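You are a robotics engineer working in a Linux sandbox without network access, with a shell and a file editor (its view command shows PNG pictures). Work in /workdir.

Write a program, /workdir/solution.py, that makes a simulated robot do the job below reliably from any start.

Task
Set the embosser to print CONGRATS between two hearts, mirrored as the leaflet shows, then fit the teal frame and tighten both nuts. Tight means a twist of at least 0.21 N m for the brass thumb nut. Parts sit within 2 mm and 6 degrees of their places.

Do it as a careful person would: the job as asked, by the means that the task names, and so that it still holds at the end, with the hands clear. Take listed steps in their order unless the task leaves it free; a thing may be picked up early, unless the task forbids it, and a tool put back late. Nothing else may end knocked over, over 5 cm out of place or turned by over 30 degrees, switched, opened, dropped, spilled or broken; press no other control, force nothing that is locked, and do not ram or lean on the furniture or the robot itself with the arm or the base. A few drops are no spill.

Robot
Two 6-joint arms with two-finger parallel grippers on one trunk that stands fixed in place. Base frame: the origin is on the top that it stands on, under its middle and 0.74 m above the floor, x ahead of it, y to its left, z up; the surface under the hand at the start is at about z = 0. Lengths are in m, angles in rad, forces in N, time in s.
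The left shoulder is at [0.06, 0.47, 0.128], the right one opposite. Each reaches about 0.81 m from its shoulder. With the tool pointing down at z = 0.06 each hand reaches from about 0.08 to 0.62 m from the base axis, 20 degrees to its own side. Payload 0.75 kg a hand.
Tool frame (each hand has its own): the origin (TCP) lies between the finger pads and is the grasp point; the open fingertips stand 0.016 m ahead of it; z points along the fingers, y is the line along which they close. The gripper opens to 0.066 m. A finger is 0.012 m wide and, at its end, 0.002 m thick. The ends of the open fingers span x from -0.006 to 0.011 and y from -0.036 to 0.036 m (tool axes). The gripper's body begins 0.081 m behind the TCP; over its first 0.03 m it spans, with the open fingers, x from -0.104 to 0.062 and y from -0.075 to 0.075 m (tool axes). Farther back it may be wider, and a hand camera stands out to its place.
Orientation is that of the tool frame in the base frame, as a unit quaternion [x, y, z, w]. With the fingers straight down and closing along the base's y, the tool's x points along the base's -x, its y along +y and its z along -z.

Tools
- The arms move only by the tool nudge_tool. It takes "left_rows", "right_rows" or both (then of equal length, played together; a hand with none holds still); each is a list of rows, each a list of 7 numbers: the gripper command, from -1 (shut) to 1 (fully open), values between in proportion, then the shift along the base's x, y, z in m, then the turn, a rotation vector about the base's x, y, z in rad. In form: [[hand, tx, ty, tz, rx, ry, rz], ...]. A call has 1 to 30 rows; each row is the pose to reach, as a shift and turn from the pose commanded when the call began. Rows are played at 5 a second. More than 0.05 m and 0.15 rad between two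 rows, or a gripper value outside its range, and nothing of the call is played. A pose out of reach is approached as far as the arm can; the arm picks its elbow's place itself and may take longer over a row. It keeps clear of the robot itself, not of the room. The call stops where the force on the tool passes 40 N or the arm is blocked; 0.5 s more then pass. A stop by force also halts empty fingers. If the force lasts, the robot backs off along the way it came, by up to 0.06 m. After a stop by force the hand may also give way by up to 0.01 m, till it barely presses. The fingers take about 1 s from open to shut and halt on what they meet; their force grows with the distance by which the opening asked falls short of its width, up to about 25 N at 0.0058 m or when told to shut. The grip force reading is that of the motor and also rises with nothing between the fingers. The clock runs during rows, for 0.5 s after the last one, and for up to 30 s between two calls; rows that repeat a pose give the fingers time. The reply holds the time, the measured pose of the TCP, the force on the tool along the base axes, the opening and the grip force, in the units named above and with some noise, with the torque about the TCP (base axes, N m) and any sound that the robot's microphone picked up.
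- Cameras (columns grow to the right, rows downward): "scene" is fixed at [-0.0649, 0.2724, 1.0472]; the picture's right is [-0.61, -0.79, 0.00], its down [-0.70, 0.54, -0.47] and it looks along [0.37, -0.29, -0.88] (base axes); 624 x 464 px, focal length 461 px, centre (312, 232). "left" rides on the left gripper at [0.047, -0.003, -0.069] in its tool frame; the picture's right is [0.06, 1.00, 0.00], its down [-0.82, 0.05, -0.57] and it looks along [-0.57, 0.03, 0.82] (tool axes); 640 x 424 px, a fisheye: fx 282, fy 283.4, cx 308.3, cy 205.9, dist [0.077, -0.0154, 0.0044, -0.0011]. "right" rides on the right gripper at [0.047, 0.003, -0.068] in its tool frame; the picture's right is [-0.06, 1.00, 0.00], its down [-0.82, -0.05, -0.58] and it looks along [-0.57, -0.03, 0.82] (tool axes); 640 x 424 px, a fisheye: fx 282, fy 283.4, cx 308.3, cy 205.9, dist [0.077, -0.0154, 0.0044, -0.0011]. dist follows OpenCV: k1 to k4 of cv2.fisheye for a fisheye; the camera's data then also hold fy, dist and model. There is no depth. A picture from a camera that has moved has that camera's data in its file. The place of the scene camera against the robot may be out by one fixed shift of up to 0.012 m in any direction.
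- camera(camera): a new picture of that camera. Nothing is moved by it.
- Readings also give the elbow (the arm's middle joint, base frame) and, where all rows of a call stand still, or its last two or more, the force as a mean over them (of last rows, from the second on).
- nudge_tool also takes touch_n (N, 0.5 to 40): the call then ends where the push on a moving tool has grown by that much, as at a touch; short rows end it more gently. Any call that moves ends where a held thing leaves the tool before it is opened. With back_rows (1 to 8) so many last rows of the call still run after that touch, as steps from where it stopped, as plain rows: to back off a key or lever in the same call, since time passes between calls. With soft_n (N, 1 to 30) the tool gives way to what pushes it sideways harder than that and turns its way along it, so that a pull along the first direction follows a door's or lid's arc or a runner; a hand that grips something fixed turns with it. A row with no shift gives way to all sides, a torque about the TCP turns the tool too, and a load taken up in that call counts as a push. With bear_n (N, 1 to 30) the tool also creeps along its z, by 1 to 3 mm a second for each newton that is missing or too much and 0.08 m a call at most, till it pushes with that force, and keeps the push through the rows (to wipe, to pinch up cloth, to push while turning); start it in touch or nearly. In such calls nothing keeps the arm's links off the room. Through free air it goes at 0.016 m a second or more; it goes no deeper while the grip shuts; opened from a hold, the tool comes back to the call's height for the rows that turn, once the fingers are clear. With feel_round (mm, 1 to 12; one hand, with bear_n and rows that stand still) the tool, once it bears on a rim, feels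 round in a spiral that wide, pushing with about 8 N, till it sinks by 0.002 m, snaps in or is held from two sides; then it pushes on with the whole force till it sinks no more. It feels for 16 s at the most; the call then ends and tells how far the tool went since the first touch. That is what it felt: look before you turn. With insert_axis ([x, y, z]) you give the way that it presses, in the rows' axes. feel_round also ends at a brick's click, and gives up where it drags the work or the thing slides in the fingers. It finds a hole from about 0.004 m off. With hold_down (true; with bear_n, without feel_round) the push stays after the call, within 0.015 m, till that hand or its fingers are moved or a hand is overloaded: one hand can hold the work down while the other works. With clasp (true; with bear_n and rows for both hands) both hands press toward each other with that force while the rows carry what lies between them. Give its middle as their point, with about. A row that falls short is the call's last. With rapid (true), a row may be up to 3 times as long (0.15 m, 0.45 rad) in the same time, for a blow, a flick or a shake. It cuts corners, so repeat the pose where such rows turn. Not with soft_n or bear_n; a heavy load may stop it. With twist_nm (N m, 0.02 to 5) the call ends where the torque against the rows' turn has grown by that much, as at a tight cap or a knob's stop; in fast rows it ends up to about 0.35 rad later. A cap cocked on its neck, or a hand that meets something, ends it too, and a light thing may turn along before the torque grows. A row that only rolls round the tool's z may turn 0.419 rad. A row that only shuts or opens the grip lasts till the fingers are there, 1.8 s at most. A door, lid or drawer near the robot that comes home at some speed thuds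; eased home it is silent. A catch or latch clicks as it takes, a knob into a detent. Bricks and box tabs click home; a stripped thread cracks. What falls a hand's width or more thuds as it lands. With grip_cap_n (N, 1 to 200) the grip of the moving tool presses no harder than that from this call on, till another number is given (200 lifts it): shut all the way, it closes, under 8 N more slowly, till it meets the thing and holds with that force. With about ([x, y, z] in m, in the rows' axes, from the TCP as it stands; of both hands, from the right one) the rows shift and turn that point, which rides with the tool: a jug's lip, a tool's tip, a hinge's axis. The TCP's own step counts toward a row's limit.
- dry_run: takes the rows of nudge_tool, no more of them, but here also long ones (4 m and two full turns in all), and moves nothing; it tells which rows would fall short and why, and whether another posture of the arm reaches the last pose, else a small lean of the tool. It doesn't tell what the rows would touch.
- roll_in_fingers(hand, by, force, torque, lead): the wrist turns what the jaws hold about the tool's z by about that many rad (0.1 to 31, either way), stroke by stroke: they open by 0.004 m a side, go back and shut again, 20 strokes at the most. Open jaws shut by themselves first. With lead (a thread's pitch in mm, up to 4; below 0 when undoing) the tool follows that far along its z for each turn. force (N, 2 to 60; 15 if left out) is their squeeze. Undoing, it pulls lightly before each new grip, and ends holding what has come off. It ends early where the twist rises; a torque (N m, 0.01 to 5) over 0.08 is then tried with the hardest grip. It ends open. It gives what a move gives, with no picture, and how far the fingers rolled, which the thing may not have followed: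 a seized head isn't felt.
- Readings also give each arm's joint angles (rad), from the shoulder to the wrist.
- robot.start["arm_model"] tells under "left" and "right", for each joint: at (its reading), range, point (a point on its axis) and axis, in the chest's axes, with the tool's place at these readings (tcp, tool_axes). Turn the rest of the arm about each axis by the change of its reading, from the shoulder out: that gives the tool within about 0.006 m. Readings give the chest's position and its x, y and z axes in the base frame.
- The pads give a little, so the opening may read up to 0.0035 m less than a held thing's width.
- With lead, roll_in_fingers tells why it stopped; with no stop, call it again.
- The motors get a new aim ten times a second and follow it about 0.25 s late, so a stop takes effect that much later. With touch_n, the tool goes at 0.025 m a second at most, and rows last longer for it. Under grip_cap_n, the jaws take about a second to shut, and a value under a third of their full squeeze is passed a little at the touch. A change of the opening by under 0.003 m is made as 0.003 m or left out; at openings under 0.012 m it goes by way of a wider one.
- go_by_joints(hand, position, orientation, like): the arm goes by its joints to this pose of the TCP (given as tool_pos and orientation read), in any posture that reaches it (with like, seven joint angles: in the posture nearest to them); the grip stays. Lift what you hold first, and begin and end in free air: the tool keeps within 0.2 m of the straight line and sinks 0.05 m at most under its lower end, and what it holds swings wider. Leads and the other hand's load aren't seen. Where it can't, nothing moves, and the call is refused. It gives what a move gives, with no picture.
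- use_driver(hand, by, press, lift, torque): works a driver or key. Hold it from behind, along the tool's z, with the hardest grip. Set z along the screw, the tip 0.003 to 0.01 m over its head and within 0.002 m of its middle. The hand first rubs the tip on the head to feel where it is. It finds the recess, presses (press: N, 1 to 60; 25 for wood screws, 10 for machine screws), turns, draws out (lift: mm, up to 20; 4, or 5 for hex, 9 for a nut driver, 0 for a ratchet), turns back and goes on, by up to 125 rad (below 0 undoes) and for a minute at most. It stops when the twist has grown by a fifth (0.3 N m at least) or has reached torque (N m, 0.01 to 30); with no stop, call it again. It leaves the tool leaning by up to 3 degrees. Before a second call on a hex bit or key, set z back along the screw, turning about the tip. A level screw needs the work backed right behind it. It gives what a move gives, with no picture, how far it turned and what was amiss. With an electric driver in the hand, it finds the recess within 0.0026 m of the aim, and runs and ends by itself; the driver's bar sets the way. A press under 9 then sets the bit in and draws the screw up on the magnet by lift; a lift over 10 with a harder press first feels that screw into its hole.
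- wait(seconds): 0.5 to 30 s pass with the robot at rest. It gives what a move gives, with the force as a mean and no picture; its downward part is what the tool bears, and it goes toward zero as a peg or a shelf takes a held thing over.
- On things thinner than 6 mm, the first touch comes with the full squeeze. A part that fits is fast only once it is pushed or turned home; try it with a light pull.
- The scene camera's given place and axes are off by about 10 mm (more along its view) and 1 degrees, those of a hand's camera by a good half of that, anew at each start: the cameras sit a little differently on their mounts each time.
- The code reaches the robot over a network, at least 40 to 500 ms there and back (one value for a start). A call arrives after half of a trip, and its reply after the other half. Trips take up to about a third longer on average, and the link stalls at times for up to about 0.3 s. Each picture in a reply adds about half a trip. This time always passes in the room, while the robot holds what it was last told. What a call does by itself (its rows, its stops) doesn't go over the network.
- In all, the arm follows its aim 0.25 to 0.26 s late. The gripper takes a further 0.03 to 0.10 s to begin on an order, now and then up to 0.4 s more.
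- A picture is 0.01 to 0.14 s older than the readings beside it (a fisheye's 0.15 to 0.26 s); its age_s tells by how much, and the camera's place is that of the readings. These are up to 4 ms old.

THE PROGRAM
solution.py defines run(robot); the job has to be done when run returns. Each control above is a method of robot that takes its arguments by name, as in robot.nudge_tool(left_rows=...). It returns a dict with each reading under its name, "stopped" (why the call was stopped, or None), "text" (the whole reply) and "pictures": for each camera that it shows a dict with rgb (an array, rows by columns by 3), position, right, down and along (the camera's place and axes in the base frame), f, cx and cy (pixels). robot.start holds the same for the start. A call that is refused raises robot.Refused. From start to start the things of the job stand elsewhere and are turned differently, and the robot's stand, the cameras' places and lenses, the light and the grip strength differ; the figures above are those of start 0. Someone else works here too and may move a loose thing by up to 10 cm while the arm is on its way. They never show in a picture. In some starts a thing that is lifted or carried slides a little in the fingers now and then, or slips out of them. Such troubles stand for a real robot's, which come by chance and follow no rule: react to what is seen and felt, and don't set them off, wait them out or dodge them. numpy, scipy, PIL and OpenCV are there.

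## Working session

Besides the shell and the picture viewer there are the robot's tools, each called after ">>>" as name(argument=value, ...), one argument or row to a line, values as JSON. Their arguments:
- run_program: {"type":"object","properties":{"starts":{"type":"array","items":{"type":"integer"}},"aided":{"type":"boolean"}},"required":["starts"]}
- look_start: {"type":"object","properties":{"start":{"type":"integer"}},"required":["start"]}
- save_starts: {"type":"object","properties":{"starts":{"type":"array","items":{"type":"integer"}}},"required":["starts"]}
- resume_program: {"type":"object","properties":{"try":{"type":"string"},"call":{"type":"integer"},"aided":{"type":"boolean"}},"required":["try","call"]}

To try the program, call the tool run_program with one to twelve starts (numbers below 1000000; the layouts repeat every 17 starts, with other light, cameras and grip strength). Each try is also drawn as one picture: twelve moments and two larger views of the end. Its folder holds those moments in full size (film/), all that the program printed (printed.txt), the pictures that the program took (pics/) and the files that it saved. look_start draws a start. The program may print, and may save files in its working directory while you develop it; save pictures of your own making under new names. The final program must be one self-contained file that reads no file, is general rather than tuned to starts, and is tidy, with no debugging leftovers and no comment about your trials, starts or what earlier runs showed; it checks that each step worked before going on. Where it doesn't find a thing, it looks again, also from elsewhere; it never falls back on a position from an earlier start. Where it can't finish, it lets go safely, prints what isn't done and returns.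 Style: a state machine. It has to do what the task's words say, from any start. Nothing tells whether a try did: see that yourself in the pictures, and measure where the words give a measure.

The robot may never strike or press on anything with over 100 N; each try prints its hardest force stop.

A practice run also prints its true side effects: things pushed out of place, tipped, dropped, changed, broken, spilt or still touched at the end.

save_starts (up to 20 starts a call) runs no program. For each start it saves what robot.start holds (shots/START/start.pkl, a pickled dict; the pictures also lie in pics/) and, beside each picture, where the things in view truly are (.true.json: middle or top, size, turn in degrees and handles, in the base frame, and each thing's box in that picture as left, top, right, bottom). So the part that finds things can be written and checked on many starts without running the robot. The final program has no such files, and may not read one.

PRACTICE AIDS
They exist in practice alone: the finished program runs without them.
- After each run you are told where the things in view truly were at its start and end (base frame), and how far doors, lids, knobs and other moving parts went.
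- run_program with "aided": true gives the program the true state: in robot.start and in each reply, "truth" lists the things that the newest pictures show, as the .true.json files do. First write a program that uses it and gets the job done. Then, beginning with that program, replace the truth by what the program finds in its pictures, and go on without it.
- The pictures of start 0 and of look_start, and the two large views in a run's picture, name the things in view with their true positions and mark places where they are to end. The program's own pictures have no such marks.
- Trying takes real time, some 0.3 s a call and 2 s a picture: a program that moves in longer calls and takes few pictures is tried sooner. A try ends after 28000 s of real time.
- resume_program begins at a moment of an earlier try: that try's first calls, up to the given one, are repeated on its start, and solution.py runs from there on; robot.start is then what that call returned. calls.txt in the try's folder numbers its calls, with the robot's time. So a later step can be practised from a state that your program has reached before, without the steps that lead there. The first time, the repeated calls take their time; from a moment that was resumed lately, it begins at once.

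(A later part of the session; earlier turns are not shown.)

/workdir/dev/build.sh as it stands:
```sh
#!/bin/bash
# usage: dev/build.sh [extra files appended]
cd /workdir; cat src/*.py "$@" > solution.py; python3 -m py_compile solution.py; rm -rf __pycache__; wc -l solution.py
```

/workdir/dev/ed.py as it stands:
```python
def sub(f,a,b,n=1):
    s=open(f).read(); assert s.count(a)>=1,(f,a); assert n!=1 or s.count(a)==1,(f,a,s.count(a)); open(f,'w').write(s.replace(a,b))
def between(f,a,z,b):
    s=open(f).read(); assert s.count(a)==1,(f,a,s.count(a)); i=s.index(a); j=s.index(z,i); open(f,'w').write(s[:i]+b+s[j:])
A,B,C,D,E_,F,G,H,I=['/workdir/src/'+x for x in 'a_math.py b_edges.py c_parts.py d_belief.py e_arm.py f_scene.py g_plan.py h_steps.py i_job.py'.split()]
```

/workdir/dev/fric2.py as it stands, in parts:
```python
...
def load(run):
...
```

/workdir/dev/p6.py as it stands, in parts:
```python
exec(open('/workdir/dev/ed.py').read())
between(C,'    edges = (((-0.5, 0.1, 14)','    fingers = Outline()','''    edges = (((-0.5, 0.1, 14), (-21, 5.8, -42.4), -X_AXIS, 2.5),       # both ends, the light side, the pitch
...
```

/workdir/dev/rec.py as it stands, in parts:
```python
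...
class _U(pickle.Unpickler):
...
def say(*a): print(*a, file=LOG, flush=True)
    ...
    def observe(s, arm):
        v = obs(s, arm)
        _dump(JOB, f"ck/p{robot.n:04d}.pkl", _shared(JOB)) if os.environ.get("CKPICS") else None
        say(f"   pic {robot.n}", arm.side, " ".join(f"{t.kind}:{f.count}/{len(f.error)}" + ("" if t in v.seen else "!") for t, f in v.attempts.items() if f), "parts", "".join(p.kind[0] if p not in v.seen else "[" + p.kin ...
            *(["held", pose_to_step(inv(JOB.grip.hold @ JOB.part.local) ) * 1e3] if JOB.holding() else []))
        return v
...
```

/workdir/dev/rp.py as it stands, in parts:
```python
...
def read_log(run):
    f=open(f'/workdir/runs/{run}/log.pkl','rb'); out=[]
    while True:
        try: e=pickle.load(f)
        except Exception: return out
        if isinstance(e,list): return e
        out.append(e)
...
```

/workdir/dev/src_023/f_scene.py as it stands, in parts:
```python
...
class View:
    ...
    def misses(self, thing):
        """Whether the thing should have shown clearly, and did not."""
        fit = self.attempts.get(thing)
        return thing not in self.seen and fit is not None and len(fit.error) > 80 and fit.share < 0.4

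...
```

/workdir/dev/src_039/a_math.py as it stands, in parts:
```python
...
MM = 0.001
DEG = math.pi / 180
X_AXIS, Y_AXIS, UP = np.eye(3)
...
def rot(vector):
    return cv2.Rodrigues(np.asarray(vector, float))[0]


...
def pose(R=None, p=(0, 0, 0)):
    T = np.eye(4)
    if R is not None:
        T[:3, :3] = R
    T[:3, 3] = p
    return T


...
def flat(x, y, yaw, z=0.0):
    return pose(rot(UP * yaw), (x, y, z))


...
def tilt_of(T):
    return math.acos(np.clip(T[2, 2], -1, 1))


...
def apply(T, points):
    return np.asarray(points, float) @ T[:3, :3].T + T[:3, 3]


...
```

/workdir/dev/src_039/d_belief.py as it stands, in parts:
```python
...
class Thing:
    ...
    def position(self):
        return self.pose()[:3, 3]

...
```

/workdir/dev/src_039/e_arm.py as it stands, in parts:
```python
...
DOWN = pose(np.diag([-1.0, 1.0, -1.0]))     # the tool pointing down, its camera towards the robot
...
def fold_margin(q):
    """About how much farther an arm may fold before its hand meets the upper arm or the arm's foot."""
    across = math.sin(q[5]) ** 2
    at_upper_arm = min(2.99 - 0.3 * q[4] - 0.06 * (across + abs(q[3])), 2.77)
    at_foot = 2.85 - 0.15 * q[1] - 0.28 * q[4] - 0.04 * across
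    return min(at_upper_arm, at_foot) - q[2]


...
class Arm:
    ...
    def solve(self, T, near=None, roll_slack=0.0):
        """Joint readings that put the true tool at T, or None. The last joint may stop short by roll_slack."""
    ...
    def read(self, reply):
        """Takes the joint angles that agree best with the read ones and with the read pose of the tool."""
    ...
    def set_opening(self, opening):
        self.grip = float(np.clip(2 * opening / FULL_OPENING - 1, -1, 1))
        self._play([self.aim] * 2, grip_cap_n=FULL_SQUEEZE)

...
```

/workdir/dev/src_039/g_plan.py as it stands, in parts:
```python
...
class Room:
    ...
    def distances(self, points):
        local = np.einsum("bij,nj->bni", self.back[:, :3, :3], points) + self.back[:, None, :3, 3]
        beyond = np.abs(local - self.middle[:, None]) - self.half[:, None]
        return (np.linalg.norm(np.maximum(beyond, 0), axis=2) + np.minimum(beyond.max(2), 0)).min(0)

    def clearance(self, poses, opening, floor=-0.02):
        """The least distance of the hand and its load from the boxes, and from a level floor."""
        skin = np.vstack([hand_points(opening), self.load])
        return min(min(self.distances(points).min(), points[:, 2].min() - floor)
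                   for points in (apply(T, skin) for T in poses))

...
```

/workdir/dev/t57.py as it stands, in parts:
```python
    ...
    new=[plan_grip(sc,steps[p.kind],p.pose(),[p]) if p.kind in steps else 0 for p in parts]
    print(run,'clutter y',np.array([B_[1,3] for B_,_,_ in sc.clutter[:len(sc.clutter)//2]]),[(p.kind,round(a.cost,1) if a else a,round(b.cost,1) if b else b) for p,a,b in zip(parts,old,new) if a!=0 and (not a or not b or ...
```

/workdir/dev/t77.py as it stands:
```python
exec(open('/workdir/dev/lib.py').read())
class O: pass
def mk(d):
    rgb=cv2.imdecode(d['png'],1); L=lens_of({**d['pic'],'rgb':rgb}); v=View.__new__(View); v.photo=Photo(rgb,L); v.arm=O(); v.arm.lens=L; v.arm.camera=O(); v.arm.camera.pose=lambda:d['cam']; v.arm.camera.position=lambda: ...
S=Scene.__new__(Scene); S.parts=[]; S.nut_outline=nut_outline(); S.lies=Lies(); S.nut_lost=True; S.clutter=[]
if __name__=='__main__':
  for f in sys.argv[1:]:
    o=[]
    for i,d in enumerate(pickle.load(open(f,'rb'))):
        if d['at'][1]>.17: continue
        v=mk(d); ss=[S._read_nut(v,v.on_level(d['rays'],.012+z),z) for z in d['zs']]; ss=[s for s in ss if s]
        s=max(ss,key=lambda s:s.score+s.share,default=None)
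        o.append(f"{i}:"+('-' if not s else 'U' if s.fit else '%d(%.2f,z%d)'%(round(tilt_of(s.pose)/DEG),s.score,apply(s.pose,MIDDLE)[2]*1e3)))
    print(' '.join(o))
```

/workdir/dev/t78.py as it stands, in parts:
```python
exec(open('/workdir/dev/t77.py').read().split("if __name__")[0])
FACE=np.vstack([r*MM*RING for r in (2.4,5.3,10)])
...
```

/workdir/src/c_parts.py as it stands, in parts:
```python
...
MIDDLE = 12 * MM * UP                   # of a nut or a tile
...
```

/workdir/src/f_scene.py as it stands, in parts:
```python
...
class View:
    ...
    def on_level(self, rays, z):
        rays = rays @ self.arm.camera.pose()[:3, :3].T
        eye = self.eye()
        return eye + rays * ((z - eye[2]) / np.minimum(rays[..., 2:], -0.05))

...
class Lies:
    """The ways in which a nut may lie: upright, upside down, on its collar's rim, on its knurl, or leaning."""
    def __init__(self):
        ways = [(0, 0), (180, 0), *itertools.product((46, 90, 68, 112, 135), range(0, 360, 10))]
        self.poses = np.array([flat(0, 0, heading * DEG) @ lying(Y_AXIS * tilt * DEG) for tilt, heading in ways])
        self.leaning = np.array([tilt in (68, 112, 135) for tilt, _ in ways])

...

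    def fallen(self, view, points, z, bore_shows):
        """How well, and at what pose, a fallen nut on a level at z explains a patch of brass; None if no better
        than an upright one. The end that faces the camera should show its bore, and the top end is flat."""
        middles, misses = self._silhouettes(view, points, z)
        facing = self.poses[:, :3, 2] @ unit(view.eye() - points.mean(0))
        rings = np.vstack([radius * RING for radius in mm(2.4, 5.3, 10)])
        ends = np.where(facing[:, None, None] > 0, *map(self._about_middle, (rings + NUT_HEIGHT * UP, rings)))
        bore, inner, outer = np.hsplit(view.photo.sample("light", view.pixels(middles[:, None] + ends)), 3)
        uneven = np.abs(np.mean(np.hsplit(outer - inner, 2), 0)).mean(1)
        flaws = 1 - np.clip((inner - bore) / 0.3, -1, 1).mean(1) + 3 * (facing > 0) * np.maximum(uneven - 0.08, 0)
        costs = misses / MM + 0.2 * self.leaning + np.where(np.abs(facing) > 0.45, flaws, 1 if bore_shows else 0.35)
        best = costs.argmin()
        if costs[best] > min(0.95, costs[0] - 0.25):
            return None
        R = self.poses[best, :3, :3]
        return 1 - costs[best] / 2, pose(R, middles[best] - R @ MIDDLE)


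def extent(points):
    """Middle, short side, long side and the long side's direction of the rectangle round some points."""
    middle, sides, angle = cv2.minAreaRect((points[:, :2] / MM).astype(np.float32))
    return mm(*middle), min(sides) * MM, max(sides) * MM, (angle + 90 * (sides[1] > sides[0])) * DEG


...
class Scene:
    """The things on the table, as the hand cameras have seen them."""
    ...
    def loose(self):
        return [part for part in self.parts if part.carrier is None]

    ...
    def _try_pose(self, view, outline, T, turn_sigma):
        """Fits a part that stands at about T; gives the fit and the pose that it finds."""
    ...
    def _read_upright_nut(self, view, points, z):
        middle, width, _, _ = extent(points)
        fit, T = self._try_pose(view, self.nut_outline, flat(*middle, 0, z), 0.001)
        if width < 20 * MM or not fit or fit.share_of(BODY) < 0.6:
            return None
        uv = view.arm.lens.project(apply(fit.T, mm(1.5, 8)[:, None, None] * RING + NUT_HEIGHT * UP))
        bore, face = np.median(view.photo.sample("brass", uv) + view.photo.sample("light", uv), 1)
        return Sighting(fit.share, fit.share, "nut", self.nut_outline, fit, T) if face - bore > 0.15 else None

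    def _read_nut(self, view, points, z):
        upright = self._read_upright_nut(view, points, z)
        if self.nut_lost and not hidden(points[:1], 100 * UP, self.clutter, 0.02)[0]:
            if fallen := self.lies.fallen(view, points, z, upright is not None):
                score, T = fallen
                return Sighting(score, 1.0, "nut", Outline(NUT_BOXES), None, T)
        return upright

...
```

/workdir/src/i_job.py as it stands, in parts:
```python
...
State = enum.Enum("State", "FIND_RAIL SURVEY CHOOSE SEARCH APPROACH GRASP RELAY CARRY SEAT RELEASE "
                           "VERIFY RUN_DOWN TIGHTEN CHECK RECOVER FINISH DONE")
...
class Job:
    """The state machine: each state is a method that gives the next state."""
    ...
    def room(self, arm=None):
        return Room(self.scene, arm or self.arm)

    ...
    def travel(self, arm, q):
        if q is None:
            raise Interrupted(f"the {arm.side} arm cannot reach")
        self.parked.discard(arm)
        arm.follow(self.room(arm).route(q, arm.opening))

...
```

```bash
cd /workdir; cat > /tmp/e3.py <<'E'
exec(open('/workdir/dev/ed.py').read())
sub(F,'''        middle, width, _, _ = extent(points)
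        fit, T = self._try_pose(view, self.nut_outline, flat(*middle, 0, z), 0.001)
        if width < 20 * MM or not fit or''','''        fit, T = self._try_pose(view, self.nut_outline, flat(*extent(points)[0], 0, z), 0.001)
        if not fit or''')
sub(F,'(46, 90, 68, 112, 135)','(46, 90, 68, 112, 135, 162)')
sub(F,'tilt in (68, 112, 135) for','tilt not in (0, 46, 90, 180) for')
sub(F,'''        flaws = 1 - np.clip((inner - bore) / 0.3, -1, 1).mean(1) + 3 * (facing > 0) * np.maximum(uneven - 0.08, 0)
''','''        flaws = 1 - np.clip((inner - bore) / 0.3, -1, 1).mean(1) + np.maximum(3 * np.sign(facing) * (uneven - 0.1), 0)
''')
sub(F,'should show its bore, and the top end is flat."""','should show its bore; only the top end is flat."""')
E
python3 /tmp/e3.py; python3 dev/t77.py dev/nutsA.pkl dev/nutsB.pkl;  awk 'length>120{print FILENAME": "FNR}' src/*.py
```

```text
0:- 1:46(0.76,z13) 2:46(0.91,z13) 3:46(0.85,z13) 4:46(0.69,z13) 5:46(0.92,z13) 6:46(0.89,z13) 7:46(0.61,z13) 8:46(0.81,z13) 9:46(0.88,z13) 10:U 11:46(0.78,z13) 12:46(0.91,z13) 13:U 14:46(0.62,z13) 15:46(0.68,z13) 16:46(0.91,z13) 17:46(0.78,z13) 18:46(0.76,z13) 19:180(0.85,z5) 20:180(0.77,z5) 21:U 22:46(0.78,z44) 23:U 24:U 25:135(0.61,z44) 34:U 35:U 36:- 37:U 38:U 39:- 40:U 41:U 42:U 43:U 44:U 45:46(0.84,z13) 46:90(0.69,z13) 47:90(0.64,z13) 48:90(0.62,z13)
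0:U 1:U 2:U 3:U 4:U 6:U 7:U 8:U 9:- 10:U 11:U 12:- 13:U 16:U 17:U 18:U 19:U 20:U 21:U 22:U 23:U 24:U 27:U 30:U 31:U 32:U 33:U 36:U 38:- 39:U 40:U 41:- 42:- 43:U 44:U 45:U 46:U 49:U 50:U 51:- 52:U 53:U 54:U 55:- 58:U 59:U 60:U 61:U 62:U 65:U 66:U 67:U 68:- 69:U 70:U 71:U 74:U 75:U 76:U 77:U 78:U 79:U 81:- 82:U 85:- 86:U 88:U 89:U 90:U 91:U 92:U 93:U 94:- 97:U 98:U 99:U
```

```bash
cd /workdir; cat > dev/t79.py <<'E'
src=open('/workdir/dev/t77.py').read().split("if __name__")[0]
exec(src)
import inspect,textwrap
code=open('/workdir/src/f_scene.py').read(); a=code.index('    def fallen('); b=code.index('def extent')
exec(textwrap.dedent(code[a:b]).replace("best = costs.argmin()","best = costs.argmin(); print('  z',round(z*1e3),[(round(tilt_of(self.poses[k])/DEG),round(costs[k],2),round(misses[k]*1e3,2),round(float(flaws[k]),2),round(float(uneven[k]),2)) for k in (0,1,best)])")); Lies.fallen=fallen
D=pickle.load(open(sys.argv[1],'rb'))
for i in map(int,sys.argv[2:]):
    d=D[i]; v=mk(d); print(i)
    for z in d['zs']: s=S._read_nut(v,v.on_level(d['rays'],.012+z),z); print('    ->',s and (s.score,s.fit is None))
E
python3 dev/t79.py dev/nutsA.pkl 21 0 10 | sed 's/np.float64//g'
```

```text
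21
  z 0 [(0, (2.37), (1.61), 0.76, 0.11), (180, (2.58), (2.01), 0.57, 0.19), (135, (1.81), (1.54), 0.06, 0.08)]
    -> None
  z 21 [(0, (1.56), (0.58), 0.98, 0.17), (180, (1.71), (0.98), 0.73, 0.13), (135, (1.36), (0.53), 0.64, 0.19)]
    -> None
  z 14 [(0, (1.77), (0.93), 0.84, 0.14), (180, (2.01), (1.33), 0.68, 0.16), (135, (1.32), (0.87), 0.25, 0.13)]
    -> None
  z 31 [(0, (1.38), (0.22), 1.16, 0.22), (180, (1.3), (0.5), 0.8, 0.09), (162, (1.07), (0.29), 0.59, 0.15)]
    -> (0.7931034482758621, False)
  z 37 [(0, (1.58), (0.35), 1.23, 0.23), (180, (1.06), (0.26), 0.8, 0.12), (180, (1.06), (0.26), 0.8, 0.12)]
    -> (0.7758620689655172, False)
0
  z 0 [(0, (1.0), (0.3), 0.7, 0.04), (180, (1.51), (0.36), 1.15, 0.23), (46, (0.76), (0.27), 0.49, 0.03)]
    -> None
10
  z 0 [(0, (1.01), (0.27), 0.74, 0.07), (180, (1.44), (0.27), 1.17, 0.15), (46, (0.76), (0.33), 0.43, 0.05)]
    -> (0.7183098591549296, False)
```

```bash
cd /workdir; cat > /tmp/e4.py <<'E'
exec(open('/workdir/dev/ed.py').read())
sub(F,'if costs[best] > min(0.95, costs[0] - 0.25):','if misses[best] > 0.65 * MM or costs[best] > min(1.15, costs[0] - 0.2):')
E
python3 /tmp/e4.py; python3 dev/t77.py dev/nutsA.pkl dev/nutsB.pkl | tr ' ' '\n' | grep -v ":U" | tr '\n' ' '
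cat > dev/x14.py <<'E'
def run_until(job, test):
    while not test():
        try: job.state = getattr(job, job.state.name.lower())()
        except (Interrupted, job.robot.Refused) as reason:
            say("   recover", reason); job.state = State.RECOVER
        if job.state in (State.FINISH, State.DONE): raise RuntimeError(job.trouble)
def true_nut(job):
    t = [t for t in job.robot.now if "thumb nut" in t["name"] and t["centre"][1] < -0.02]
    return t[0] if t else None
def experiment(job):
    sc = job.scene; rng = np.random.default_rng(int(abs(job.robot.start["right_tool_pos"][0]) * 1e4 + job.robot.start["left_tool_pos"][0] * 1e5))
    run_until(job, lambda: job.surveyed)
    job.row_checked = True; log = []
    for i, s in enumerate(job.steps): s.done = i != 11
    Job.missing = lambda s: [] if [p for p in sc.loose() if p.kind == "nut" and p.position()[1] < -0.02] else ["nut"]
    note = Scene._note
    def _note(s, view, sg):
        if sg.kind == "nut":
            if sg.pose[1, 3] > -0.02: return None
            t = true_nut(job); say("   NUT", job.robot.n, "tilt %.0f score %.2f" % (tilt_of(sg.pose) / DEG, sg.score), apply(sg.pose, MIDDLE) * 1e3, "true", t and (t["centre"], t.get("tilt")))
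        return note(s, view, sg)
    Scene._note = _note
    for p in sc.loose():
        if p.kind == "nut" and p.position()[1] > -0.02: sc.parts.remove(p)
    grasp = Job.grasp
    def g(s):
        t = true_nut(job); log.append("%.0f/%s" % (tilt_of(s.part.pose()) / DEG, t and t.get("tilt"))); return grasp(s)
    Job.grasp = g
    job.state = State.CHOOSE; home = None
    for cycle in range(CYCLES + 1):
        t0 = job.robot.clock; job.mishaps = 0
        if job.step: job.step.tries = 0
        try: run_until(job, lambda: job.state is State.CARRY)
        except RuntimeError as e: log.append(f"FAIL {e}"); break
        log.append("ok%.0fs |" % (job.robot.clock - t0))
        if cycle == CYCLES: break
        arm, part = job.arm, job.part; sc.observe(arm); room = job.room()
        for k in range(600):
            a = rng.uniform(0, 6.3); lean = rng.choice([50, 90, 90, 100, 100]) * DEG
            T = flat(rng.uniform(.2, .42), rng.uniform(-.42, -.1), a, 0.05 if lean < 1 else 0.095) @ pose(rot(Y_AXIS * -lean)) @ DOWN
            if room.distances(T[None, :3, 3] * (1, 1, 0.1))[0] < 0.055 - k * 5e-5: continue
            q = arm.solve(T)
            if q is not None and fold_margin(q) > .15 and room.clearance([T], 0.05, 0.0) > 0.012: break
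            q = None
        try:
            if q is not None: job.travel(arm, q)
            at = part.position(); arm.set_opening(0.05); say("DROP", job.robot.n, lean / DEG, at * 1e3)
        except Interrupted as e: log.append("stop " + str(e)[:40])
        job.state = State.RECOVER
    print(" ".join(log))
CYCLES = 4
E
dev/build.sh dev/rec.py dev/x14.py
```

```text
0:46(0.62,z13) 1:46(0.76,z13) 2:46(0.91,z13) 3:46(0.85,z13) 4:46(0.69,z13) 5:46(0.92,z13) 6:46(0.89,z13) 7:46(0.61,z13) 8:46(0.81,z13) 9:46(0.88,z13) 10:46(0.62,z13) 11:46(0.78,z13) 12:46(0.91,z13) 14:46(0.62,z13) 15:46(0.68,z13) 16:46(0.91,z13) 17:46(0.78,z13) 18:46(0.76,z13) 19:180(0.85,z5) 20:180(0.77,z5) 21:180(0.47,z42) 22:46(0.78,z44) 23:162(0.48,z46) 24:135(0.50,z44) 25:135(0.61,z44) 36:- 39:- 45:46(0.84,z13) 46:90(0.69,z13) 47:90(0.64,z13) 48:90(0.62,z13) 9:- 12:- 38:- 41:- 42:- 51:- 55:- 68:- 81:- 85:- 94:- 2400 solution.py
```

>>> run_program(
  starts=[102,104,105,110],
  aided=true,
)

```text
start 102: the program ran to its end; ended at 634 s after 223 calls; force stops 0; side effects: none; picture: runs/040_start102/film.png
truly, at the start (base frame, m): embosser rail middle [0.312, -0.127, 0.021], turned -89.0 degrees; heart tile middle [0.224, -0.059, 0.013], turned 88.0 degrees; letter c tile middle [0.252, 0.169, 0.013], turned -141.0 degrees; letter o tile middle [0.213, -0.189, 0.013], turned -85.0 degrees; letter n tile middle [0.226, 0.067, 0.013], turned 113.0 degrees; letter g tile middle [0.25, 0.225, 0.013], turned -159.0 degrees; letter r tile middle [0.17, -0.336, 0.013], turned -38.0 degrees; letter a tile middle [0.094, -0.205, 0.013], turned -20.0 degrees; letter t tile middle [0.166, -0.389, 0.013], turned -26.0 degrees; letter s tile middle [0.146, -0.136, 0.013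], turned -135.0 degrees; heart tile middle [0.103, 0.011, 0.013], turned -133.0 degrees; clamp frame middle [0.4, -0.142, 0.005], turned -88.0 degrees; brass thumb nut middle [0.292, 0.106, 0.009], turned -1.0 degrees; brass thumb nut middle [0.277, -0.343, 0.009], turned -9.0 degrees; paper crimper leaflet middle [0.539, 0.475, 0.133], turned -90.0 degrees; hand wheel middle [0.403, 0.475, 0.014], turned 90.0 degrees
truly, at the end (base frame, m): embosser rail middle [0.312, -0.127, 0.021], turned -89.0 degrees; heart tile middle [0.224, -0.059, 0.013], turned 88.0 degrees; letter c tile middle [0.252, 0.169, 0.013], turned -141.0 degrees; letter o tile middle [0.213, -0.189, 0.013], turned -85.0 degrees; letter n tile middle [0.226, 0.067, 0.013], turned 113.0 degrees; letter g tile middle [0.25, 0.225, 0.013], turned -159.0 degrees; letter r tile middle [0.17, -0.336, 0.013], turned -38.0 degrees; letter a tile middle [0.094, -0.205, 0.013], turned -20.0 degrees; letter t tile middle [0.166, -0.389, 0.013], turned -26.0 degrees; letter s tile middle [0.146, -0.136, 0.013], turned -135.0 degrees; heart tile middle [0.103, 0.011, 0.013], turned -133.0 degrees; clamp frame middle [0.4, -0.142, 0.005], turned -88.0 degrees; brass thumb nut middle [0.292, 0.106, 0.009], turned -1.0 degrees; brass thumb nut middle [0.202, 0.019, 0.014], turned 92.0 degrees; letter p tile middle [0.343, -0.35, 0.013], turned -97.0 degrees; letter e tile middle [0.188, -0.265, 0.013], turned -86.0 degrees
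truly, parts that move: pink fudge box inner wall turns from 90 (shut) to 0 (open) degrees: -0 at the start, -0 to -0 on the way, -0 at the end; pink fudge box left front ear turns from 90 (shut) to 0 (open) degrees: -0 at the start, -0 to -0 on the way, -0 at the end; pink fudge box right front ear turns from 90 (shut) to 0 (open) degrees: -0 at the start, -0 to -0 on the way, -0 at the end; pink fudge box wall top turns from 90 (shut) to 0 (open) degrees: -0 at the start, -0 to -0 on the way, -0 at the end; pink fudge box right side turns from 90 (shut) to 0 (open) degrees: -0 at the start, -0 to -0 on the way, -0 at the end
0/0 ok22s | 46/46 0/0 ok67s | 46/46 180/180 0/0 ok87s | 180/180 FAIL not found: nut
errors [array([ 1.2,  0. , -0.1, -2.1,  1.1, -2.8]), array([-0.6, -0. , -0.1,  0.7,  3.1,  1.2])] clock 633.2

start 104: the program ran to its end; ended at 893 s after 268 calls; force stops 0; side effects: none; picture: runs/040_start104/film.png
truly, at the start (base frame, m): embosser rail middle [0.401, -0.161, 0.021], turned -99.0 degrees; heart tile middle [0.242, 0.044, 0.013], turned 11.0 degrees; letter c tile middle [0.239, -0.204, 0.013], turned 9.0 degrees; letter o tile middle [0.504, -0.404, 0.013], turned -119.0 degrees; letter n tile middle [0.56, 0.083, 0.013], turned -43.0 degrees; letter g tile middle [0.217, -0.058, 0.013], turned 122.0 degrees; letter r tile middle [0.414, -0.444, 0.013], turned -101.0 degrees; letter a tile middle [0.306, -0.225, 0.013], turned -9.0 degrees; letter t tile middle [0.38, -0.38, 0.013], turned -116.0 degrees; letter s tile middle [0.463, 0.087, 0.013], turned 12.0 degrees; heart tile middle [0.331, -0.462, 0.013], turned 114.0 degrees; clamp frame middle [0.493, -0.195, 0.005], turned -90.0 degrees; brass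 thumb nut middle [0.505, 0.053, 0.009], turned -86.0 degrees; brass thumb nut middle [0.516, -0.475, 0.009], turned 28.0 degrees; letter p tile middle [0.443, -0.4, 0.013], turned -97.0 degrees; spacer sleeve middle [0.479, 0.184, 0.066], turned -90.0 degrees
truly, at the end (base frame, m): embosser rail middle [0.401, -0.161, 0.021], turned -99.0 degrees; heart tile middle [0.242, 0.044, 0.013], turned 11.0 degrees; letter c tile middle [0.239, -0.204, 0.013], turned 9.0 degrees; letter o tile middle [0.504, -0.404, 0.013], turned -119.0 degrees; letter n tile middle [0.56, 0.083, 0.013], turned -43.0 degrees; letter g tile middle [0.217, -0.058, 0.013], turned 122.0 degrees; letter r tile middle [0.414, -0.444, 0.013], turned -101.0 degrees; letter a tile middle [0.306, -0.225, 0.013], turned -9.0 degrees; letter t tile middle [0.38, -0.38, 0.013], turned -116.0 degrees; letter s tile middle [0.463, 0.087, 0.013], turned 12.0 degrees; heart tile middle [0.331, -0.462, 0.013], turned 114.0 degrees; clamp frame middle [0.493, -0.195, 0.005], turned -90.0 degrees; brass thumb nut middle [0.505, 0.053, 0.009], turned -86.0 degrees; brass thumb nut middle [0.306, -0.024, 0.012], turned 6.0 degrees; brass bush middle [0.417, 0.184, 0.027], turned -90.0 degrees; spacer sleeve middle [0.479, 0.184, 0.066], turned -90.0 degrees
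truly, parts that move: pink fudge box inner wall turns from 90 (shut) to 0 (open) degrees: -0 at the start, -0 to -0 on the way, -0 at the end; pink fudge box left front ear turns from 90 (shut) to 0 (open) degrees: -0 at the start, -0 to -0 on the way, -0 at the end; pink fudge box right front ear turns from 90 (shut) to 0 (open) degrees: -0 at the start, -0 to -0 on the way, -0 at the end; pink fudge box wall top turns from 90 (shut) to 0 (open) degrees: -0 at the start, -0 to -0 on the way, -0 at the end; pink fudge box left side turns from 90 (shut) to 0 (open) degrees: -0 at the start, -0 to -0 on the way, -0 at the end; pink fudge box right side turns from 90 (shut) to 0 (open) degrees: -0 at the start, -0 to -0 on the way, -0 at the end
0/0 0/0 ok43s | 180/180 46/90 FAIL not found: nut
errors [array([ 0.4,  0.1, -0.6,  2.1, -2.5, -0.6]), array([-1.5, -0.4,  0.1,  0.3,  1.7, -1.7])] clock 892.1

start 105: the program ran to its end; ended at 424 s after 187 calls; force stops 0; side effects: em nut1 is still touched; picture: runs/040_start105/film.png
truly, at the start (base frame, m): embosser rail middle [0.401, -0.125, 0.021], turned -90.0 degrees; heart tile middle [0.32, -0.114, 0.013], turned 168.0 degrees; letter c tile middle [0.381, -0.322, 0.013], turned -175.0 degrees; letter o tile middle [0.306, -0.169, 0.013], turned 26.0 degrees; letter n tile middle [0.377, 0.1, 0.013], turned 95.0 degrees; letter g tile middle [0.345, 0.147, 0.013], turned -51.0 degrees; letter r tile middle [0.298, -0.39, 0.013], turned -135.0 degrees; letter a tile middle [0.196, -0.346, 0.013], turned 24.0 degrees; letter t tile middle [0.555, -0.428, 0.013], turned -40.0 degrees; letter s tile middle [0.195, 0.007, 0.013], turned -178.0 degrees; heart tile middle [0.213,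 -0.269, 0.013], turned -89.0 degrees; clamp frame middle [0.5, -0.161, 0.005], turned -93.0 degrees; brass thumb nut middle [0.5, 0.039, 0.009], turned 137.0 degrees; brass thumb nut middle [0.613, -0.379, 0.009], turned 78.0 degrees; brass bush middle [0.417, 0.234, 0.027], turned -90.0 degrees; spacer sleeve middle [0.479, 0.234, 0.066], turned -90.0 degrees
truly, at the end (base frame, m): embosser rail middle [0.398, -0.125, 0.021], turned -91.0 degrees; heart tile middle [0.32, -0.114, 0.013], turned 168.0 degrees; letter c tile middle [0.381, -0.322, 0.013], turned -175.0 degrees; letter o tile middle [0.306, -0.169, 0.013], turned 26.0 degrees; letter n tile middle [0.377, 0.1, 0.013], turned 95.0 degrees; letter g tile middle [0.345, 0.147, 0.013], turned -51.0 degrees; letter r tile middle [0.298, -0.39, 0.013], turned -135.0 degrees; letter a tile middle [0.196, -0.346, 0.013], turned 24.0 degrees; letter t tile middle [0.555, -0.428, 0.013], turned -40.0 degrees; letter s tile middle [0.195, 0.007, 0.013], turned -178.0 degrees; heart tile middle [0.213, -0.269, 0.013], turned -89.0 degrees; clamp frame middle [0.5, -0.161, 0.005], turned -93.0 degrees; brass thumb nut middle [0.5, 0.039, 0.009], turned 137.0 degrees; brass thumb nut middle [0.252, -0.037, 0.052], turned 18.0 degrees; letter e tile middle [0.288, -0.265, 0.013], turned -86.0 degrees; steel thumb nut middle [0.333, 0.335, 0.009], turned 90.0 degrees
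truly, parts that move: pink fudge box inner wall turns from 90 (shut) to 0 (open) degrees: -0 at the start, -0 to -0 on the way, -0 at the end; pink fudge box wall top turns from 90 (shut) to 0 (open) degrees: -0 at the start, -0 to -0 on the way, -0 at the end
0/0 ok25s | 46/46 46/46 0/0 ok81s | 0/0 ok32s | 180/180 90/90 0/0 ok102s | 180/180 0/0 ok66s |
errors [array([ 1.8,  0. , -0.1, -3.8, -1.5, -2.9]), array([ 0.3,  0. , -0.3, -1.3,  0.3, -2. ])] clock 423.7

start 110: the program ran to its end; ended at 264 s after 104 calls; force stops 0; side effects: em nut1 is still touched; picture: runs/040_start110/film.png
truly, at the start (base frame, m): embosser rail middle [0.307, -0.14, 0.021], turned -88.0 degrees; heart tile middle [0.085, -0.124, 0.013], turned -25.0 degrees; letter c tile middle [0.204, -0.154, 0.013], turned 103.0 degrees; letter o tile middle [0.07, -0.281, 0.013], turned -179.0 degrees; letter n tile middle [0.128, -0.136, 0.013], turned 175.0 degrees; letter g tile middle [0.164, 0.099, 0.013], turned 20.0 degrees; letter r tile middle [0.238, -0.262, 0.013], turned -174.0 degrees; letter a tile middle [0.211, -0.112, 0.013], turned 109.0 degrees; letter t tile middle [0.23, -0.445, 0.013], turned 157.0 degrees; letter s tile middle [0.252, 0.063, 0.013], turned 31.0 degrees; heart tile middle [0.145, -0.081, 0.013], turned 58.0 degrees; clamp frame middle [0.394, -0.143, 0.005], turned -92.0 degrees; brass thumb nut middle [0.323, 0.095, 0.009], turned 88.0 degrees; brass thumb nut middle [0.415, -0.404, 0.009], turned 68.0 degrees; paper crimper leaflet middle [0.539, 0.475, 0.133], turned -90.0 degrees; hand wheel middle [0.403, 0.475, 0.014], turned 90.0 degrees
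truly, at the end (base frame, m): embosser rail middle [0.307, -0.14, 0.021], turned -88.0 degrees; heart tile middle [0.085, -0.124, 0.013], turned -25.0 degrees; letter c tile middle [0.204, -0.154, 0.013], turned 103.0 degrees; letter o tile middle [0.07, -0.281, 0.013], turned -179.0 degrees; letter n tile middle [0.128, -0.136, 0.013], turned 175.0 degrees; letter g tile middle [0.164, 0.099, 0.013], turned 20.0 degrees; letter r tile middle [0.238, -0.262, 0.013], turned -174.0 degrees; letter a tile middle [0.211, -0.112, 0.013], turned 109.0 degrees; letter t tile middle [0.23, -0.445, 0.013], turned 157.0 degrees; letter s tile middle [0.252, 0.063, 0.013], turned 31.0 degrees; heart tile middle [0.145, -0.081, 0.013], turned 58.0 degrees; clamp frame middle [0.394, -0.143, 0.005], turned -92.0 degrees; brass thumb nut middle [0.323, 0.095, 0.009], turned 88.0 degrees; brass thumb nut middle [0.15, -0.4, 0.014], turned 89.0 degrees; letter e tile middle [0.188, -0.265, 0.013], turned -86.0 degrees; letter p tile middle [0.343, -0.35, 0.013], turned -97.0 degrees
truly, parts that move: pink fudge box inner wall turns from 90 (shut) to 0 (open) degrees: -0 at the start, -0 to -0 on the way, -0 at the end
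the part for the right nut cannot be gripped where it seems to be
the part for the right nut cannot be gripped where it seems to be
the part for the right nut cannot be gripped where it seems to be
0/0 ok23s | 46/46 0/0 ok81s | FAIL the right nut could not be fitted
errors [array([-0.5, -0.1, -0.6,  1. ,  1.7,  1.2]), array([ 1.3,  0.9, -0.6, -4.1,  1.1,  1.5])] clock 262.1
```

```bash
cd /workdir; for s in 104 105; do echo == $s; grep -E "NUT|DROP|grip |STOP|relay|opening" runs/040_start$s/trace.txt | awk '/DROP/{f=1} f' | cut -c1-150 | head -48; done
```

```text
== 104
DROP 57 50.0 [270.5 -97.3  34.8]
   NUT 61 tilt 180 score 0.63 [249.5 -44.    5.8] true ([0.247, -0.052, 0.009], 180)
   grip right [249.5 -44.   17.8] direct False cost 22.8 open 0.046 q [1.37, 0.39, 1.93, -0.89, 0.73, -1.47] cpu 0.4
   NUT 65 tilt 180 score 0.92 [251.4 -44.1   5.8] true ([0.247, -0.052, 0.009], 180)
   opening 0.0269
69 t=169 relay the right nut right
   NUT 78 tilt 90 score 0.60 [294.7 -32.4  13.9] true ([0.295, -0.042, 0.014], 90)
   grip left [305.1 -38.4  13.9] direct False cost 15.1 open 0.046 q [1.31, 0.57, 1.58, -0.69, 0.63, -1.87] cpu 0.3
   NUT 124 tilt 90 score 0.75 [295.2 -32.9  13.9] true ([0.295, -0.042, 0.014], 90)
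   grip left [305.6 -38.9  13.9] direct False cost 16.4 open 0.046 q [1.16, 0.82, 0.97, -0.0, 1.32, -2.5] cpu 0.1
   NUT 129 tilt 46 score 0.69 [299.7 -33.6  13.7] true ([0.295, -0.042, 0.014], 90)
   grip left [307.8 -36.6   5.3] direct False cost 12.0 open 0.046 q [1.16, 0.84, 0.95, -0.0, 1.33, -2.33] cpu 0.1
   NUT 132 tilt 46 score 0.67 [299.7 -33.7  13.7] true ([0.295, -0.042, 0.014], 90)
   opening 0.0262
138 t=394 relay the right nut left
   STOP the left arm fell short
   STOP the left arm fell short
== 105
DROP 46 50.0 [ 214.5 -149.4   32.6]
   NUT 52 tilt 46 score 0.87 [ 221.8 -142.1   13.7] true ([0.22, -0.143, 0.012], 46)
   grip right [ 217.4 -149.6    5.3] direct False cost 12.1 open 0.046 q [1.08, 0.24, 1.98, 0.06, 0.95, 0.12] cpu 0.1
   NUT 55 tilt 46 score 0.73 [ 221.8 -142.5   13.7] true ([0.22, -0.143, 0.012], 46)
   STOP stopped in row 7 (right hand): the held thing left the tool; the commanded pose is now the measured 
   NUT 63 tilt 46 score 0.87 [ 218.9 -172.1   13.7] true ([0.218, -0.169, 0.012], 46)
   grip right [ 215.9 -164.     5.3] direct False cost 12.3 open 0.046 q [1.04, 0.15, 2.11, 0.06, 0.9, 2.35] cpu 0.1
   NUT 66 tilt 46 score 0.72 [ 218.9 -171.6   13.7] true ([0.218, -0.169, 0.012], 46)
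   opening 0.0266
70 t=156 relay the right nut right
   NUT 78 tilt 0 score 0.98 [183.7 -63.5  12.8] true ([0.184, -0.062, 0.009], 0)
   grip right [183.8 -63.5   0. ] direct True cost 0.0 open 0.046 q [1.24, 0.41, 1.73, 0.06, 1.03, 1.32] cpu 1.4
   NUT 81 tilt 0 score 0.93 [183.9 -63.3  12.1] true ([0.184, -0.062, 0.009], 0)
   opening 0.0266
DROP 88 50.0 [ 199.8 -142.4   33.4]
   NUT 97 tilt 0 score 1.00 [ 194.9 -138.7   12.1] true ([0.194, -0.138, 0.009], 0)
   grip right [ 195.  -138.7    0. ] direct True cost 0.0 open 0.046 q [1.14, 0.23, 2.02, 0.06, 0.92, 1.22] cpu 0.9
   NUT 100 tilt 0 score 0.89 [ 194.9 -138.3   12. ] true ([0.194, -0.138, 0.009], 0)
   opening 0.0265
DROP 107 50.0 [ 219.3 -198.6   35.6]
   NUT 111 tilt 180 score 0.69 [ 258.9 -222.7    5.8] true ([0.256, -0.221, 0.009], 180)
   grip right [ 258.9 -222.7   17.8] direct False cost 22.9 open 0.046 q [0.47, 0.17, 2.3, 0.88, 0.9, 1.0] cpu 0.4
   NUT 115 tilt 180 score 0.91 [ 257.8 -221.3    5.8] true ([0.256, -0.221, 0.009], 180)
   opening 0.027
121 t=274 relay the right nut right
   NUT 129 tilt 90 score 0.65 [196.4 -61.7  13.9] true ([0.195, -0.058, 0.014], 90)
   grip right [190.4 -51.3  13.9] direct False cost 16.0 open 0.046 q [0.97, 0.31, 2.04, 0.94, 0.73, 1.44] cpu 0.1
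   NUT 132 tilt 90 score 0.65 [196.5 -61.5  13.9] true ([0.195, -0.058, 0.014], 90)
   opening 0.0266
137 t=309 relay the right nut right
   NUT 145 tilt 0 score 0.93 [181.6 -67.7  13. ] true ([0.182, -0.067, 0.009], 0)
   grip right [181.7 -67.8   0. ] direct True cost 0.0 open 0.046 q [1.24, 0.39, 1.76, 0.07, 1.02, 1.32] cpu 1.9
   NUT 148 tilt 0 score 0.93 [181.8 -67.7  12. ] true ([0.182, -0.067, 0.009], 0)
   opening 0.0265
DROP 156 50.0 [ 384.7 -381.1   35.6]
   NUT 162 tilt 180 score 0.91 [ 383.2 -420.3    5.8] true ([0.379, -0.421, 0.009], 180)
   grip right [ 383.2 -420.3   17.8] direct False cost 22.7 open 0.046 q [0.08, 0.53, 1.66, 0.13, 1.56, 0.14] cpu 0.3
   NUT 165 tilt 180 score 0.93 [ 383.4 -420.3    5.8] true ([0.379, -0.421, 0.009], 180)
   opening 0.0266
171 t=385 relay the right nut right
   NUT 180 tilt 0 score 0.88 [252.  -37.   11.5] true ([0.252, -0.036, 0.009], 0)
   grip right [251.9 -37.1  -0. ] direct True cost 0.0 open 0.046 q [1.11, 0.55, 1.49, 0.07, 1.13, 1.2] cpu 1.5
   NUT 183 tilt 0 score 0.93 [251.8 -36.4  12. ] true ([0.252, -0.036, 0.009], 0)
   opening 0.0265
```

```bash
cd /workdir; sed -n '/^138 t=394 relay/,+14p' runs/040_start104/trace.txt | cut -c1-140; cat > /tmp/q.py <<'E'
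exec(open('/workdir/dev/rp.py').read().split("if __name__")[0])
np.set_printoptions(precision=3)
run=sys.argv[1]; side=sys.argv[2]; L=read_log(run)
for n in range(int(sys.argv[3]),int(sys.argv[4])+1):
    nm,k,r=L[n]
    if nm=='nudge_tool' and side+'_rows' in k: print(n,len(k[side+'_rows']),np.array(r[side+'_tool_pos']),r[side+'_opening'],np.round(r[side+'_joint angles'],2),r[side+'_wrist_force'],r['stopped'], [l[:160] for l in r['text'].split('\n') if 'reach' in l or 'short' in l])
    else: print(n,nm)
E
python3 /tmp/q.py 040_start104 left 136 150; python3 /tmp/q.py 040_start105 right 53 61; python3 dev/rp.py 040_start104 1 "(120,0,520,300)" 4 -124 -129 -132 -78
```

```text
138 t=394 relay the right nut left
   pic 140 left rail:153/204 frame:140/166 parts C♥EAT♥PO[G]RSN held [ 0.3  0.  -1.5 -0.1  1.1 -0. ]
144 t=412 choose the right nut left
144 t=412 search the right nut left
   pic 147 right rail:115/119 frame:49/59 parts [C]♥E[A]T♥POGRSN
147 t=425 choose the right nut right
147 t=425 search the right nut right
   pic 149 right rail:55/63 frame:62/79 parts [C]♥EAT♥PO[G]RSN
149 t=429 choose the right nut right
149 t=429 search the right nut right
   pic 151 right rail:220/225 frame:62/70 parts C♥E[A]T♥POGRSN
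151 t=434 choose the right nut right
151 t=434 search the right nut right
   pic 154 left  parts C♥EAT♥POGR[S]N
154 t=446 choose the right nut left
136 2 [ 0.287 -0.042  0.019] 0.0458 [ 1.13  0.79  0.    1.04  0.07  1.23 -2.47] [4.5, -8.4, -3.2] None []
137 2 [ 0.288 -0.042  0.02 ] 0.0262 [ 1.13  0.79  0.    1.04  0.07  1.23 -2.47] [4.5, -8.0, -0.2] None []
138 9 [ 0.288 -0.042  0.061] 0.0262 [ 1.13  0.76  0.    0.96  0.06  1.35 -2.46] [1.2, -1.6, -4.8] None []
139 21 [ 0.3   -0.024  0.102] 0.0262 [ 0.89  0.49  0.    1.5   0.88  0.94 -1.54] [6.7, -8.6, -2.5] None []
140 camera
141 14 [ 0.301 -0.022  0.019] 0.0262 [ 0.89  0.63  0.    1.57  1.02  0.82 -1.76] [-1.7, 2.1, 3.3] None []
142 6 [ 0.302 -0.024  0.019] 0.0262 [ 0.89  0.63  0.    1.57  1.04  0.81 -1.78] [1.8, -0.8, 5.9] None []
143 2 [ 0.302 -0.024  0.019] 0.0403 [ 0.89  0.63  0.    1.57  1.04  0.81 -1.78] [-0.6, 0.9, -0.9] None []
144 9 [ 0.303 -0.025  0.065] 0.0403 [ 0.89  0.55  0.    1.53  0.96  0.87 -1.66] [0.9, -0.4, -5.4] None []
145 29 [0.307 0.463 0.267] 0.0403 [ 0.03 -0.38  0.    1.82 -0.    1.67  0.03] [5.3, -0.6, 3.3] None []
146 nudge_tool
147 camera
148 nudge_tool
149 camera
150 nudge_tool
53 2 [ 0.22  -0.123  0.138] 0.0456 [1.04 0.17 0.   1.67 0.19 1.4  1.1 ] [4.5, 8.4, 2.0] None []
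54 15 [ 0.22  -0.143  0.07 ] 0.0456 [1.08 0.16 0.   1.92 0.06 1.09 0.11] [3.4, 6.7, 0.1] None []
55 camera
56 15 [ 0.224 -0.147  0.023] 0.0456 [1.08 0.24 0.   1.98 0.06 0.95 0.12] [1.6, 1.4, 3.1] None []
57 3 [ 0.221 -0.146  0.024] 0.0456 [1.08 0.24 0.   1.98 0.07 0.95 0.12] [-1.6, -5.4, -2.9] None []
58 2 [ 0.222 -0.144  0.024] 0.0267 [1.08 0.24 0.   1.98 0.07 0.95 0.12] [1.1, 0.6, -0.6] None []
59 9 [ 0.22  -0.143  0.066] 0.0 [1.08 0.16 0.   1.92 0.07 1.08 0.12] [-1.0, -1.9, -0.3] stopped in row 7 (right hand): the held thing left the tool; the commanded pose is now the measured one []
60 2 [ 0.22  -0.143  0.066] 0.0 [1.08 0.16 0.   1.92 0.07 1.08 0.12] [-1.2, -2.2, -0.5] None []
61 2 [ 0.22  -0.143  0.066] 0.0462 [1.08 0.17 0.   1.92 0.07 1.08 0.12] [-1.4, -1.8, 0.0] None []
```

View /workdir/dev/a.png

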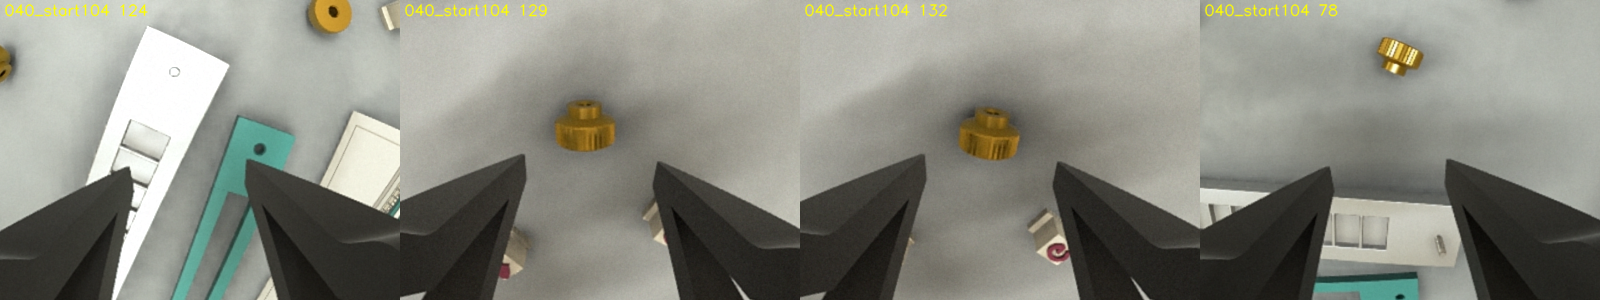

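```bash
cd /workdir; cat > /tmp/q2.py <<'E'
exec(open('/workdir/dev/rp.py').read().split("if __name__")[0])
L=read_log(sys.argv[1]); last=None
for n,(nm,k,r) in enumerate(L):
    for t in r.get('truth',[]):
        if 'embosser rail' in t['name']:
            c=(tuple(t['centre'][:2]),t['yaw'])
            if c!=last: print(n,c)
            last=c; seen=n
E
python3 /tmp/q2.py 040_start105; python3 /tmp/q.py 040_start105 right 153 172; grep -B3 "fell short" runs/040_start104/trace.txt | cut -c1-100
```

```text
0 ((0.401, -0.125), -90.0)
44 ((0.398, -0.125), -91.0)
153 camera
154 30 [ 0.393 -0.396  0.059] 0.0265 [-0.26  0.28  0.    2.13  0.96  1.25 -2.33] [2.4, 0.4, 2.3] None []
155 1 [ 0.393 -0.396  0.059] 0.0265 [-0.26  0.28  0.    2.13  0.96  1.25 -2.33] [0.8, -0.1, 2.8] None []
156 2 [ 0.393 -0.396  0.058] 0.0505 [-0.26  0.28  0.    2.13  0.96  1.25 -2.33] [1.9, -0.6, 3.2] None []
157 2 [ 0.393 -0.395  0.058] 0.0 [-0.26  0.28  0.    2.13  0.97  1.25 -2.33] [-0.5, 2.1, 2.2] None []
158 2 [ 0.393 -0.396  0.058] 0.0465 [-0.26  0.28  0.    2.13  0.97  1.25 -2.33] [1.5, 0.3, 2.5] None []
159 9 [ 0.392 -0.396  0.103] 0.0465 [-0.26  0.17  0.    2.1   0.94  1.33 -2.21] [-1.7, -0.5, -5.6] None []
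160 camera
161 23 [ 0.398 -0.419  0.139] 0.0465 [0.1  0.09 0.   1.78 0.09 1.44 0.18] [0.6, -1.3, -4.3] None []
162 camera
163 2 [ 0.398 -0.419  0.139] 0.0465 [0.1  0.09 0.   1.78 0.09 1.44 0.18] [0.0, -0.4, -3.9] None []
164 10 [ 0.389 -0.417  0.063] 0.0465 [0.08 0.45 0.   1.63 0.13 1.68 0.15] [-9.9, 0.4, 0.1] None []
165 camera
166 15 [ 0.388 -0.418  0.02 ] 0.0465 [0.08 0.53 0.   1.66 0.13 1.57 0.14] [1.9, 0.3, 3.1] None []
167 2 [ 0.389 -0.418  0.019] 0.0463 [0.08 0.53 0.   1.66 0.13 1.57 0.14] [-7.3, -1.2, 1.9] None []
168 2 [ 0.389 -0.418  0.019] 0.0463 [0.08 0.53 0.   1.66 0.13 1.57 0.14] [-6.5, -1.9, 3.1] None []
169 2 [ 0.389 -0.418  0.019] 0.0465 [0.08 0.53 0.   1.66 0.13 1.57 0.14] [-10.2, 0.2, 1.5] None []
170 2 [ 0.39  -0.417  0.019] 0.0266 [0.08 0.54 0.   1.66 0.13 1.57 0.14] [-6.7, -0.9, 2.3] None []
171 9 [ 0.389 -0.418  0.062] 0.0266 [0.08 0.46 0.   1.63 0.13 1.68 0.15] [-1.4, 0.0, -6.5] None []
172 30 [ 0.241 -0.113  0.109] 0.0266 [ 1.43  0.19  0.    1.91 -0.79  1.16  1.94] [0.2, -0.9, -4.0] None []
   pic 239 left  parts C♥EAT♥POGRSNA
239 t=782 choose the right nut left
239 t=782 search the right nut left
   STOP the left arm fell short
   recover the left arm fell short
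--
   pic 242 left rail:35/35 frame:10/19! parts C♥EAT♥POGRSNA
242 t=791 choose the right nut left
242 t=791 search the right nut left
   STOP the left arm fell short
   recover the left arm fell short
```

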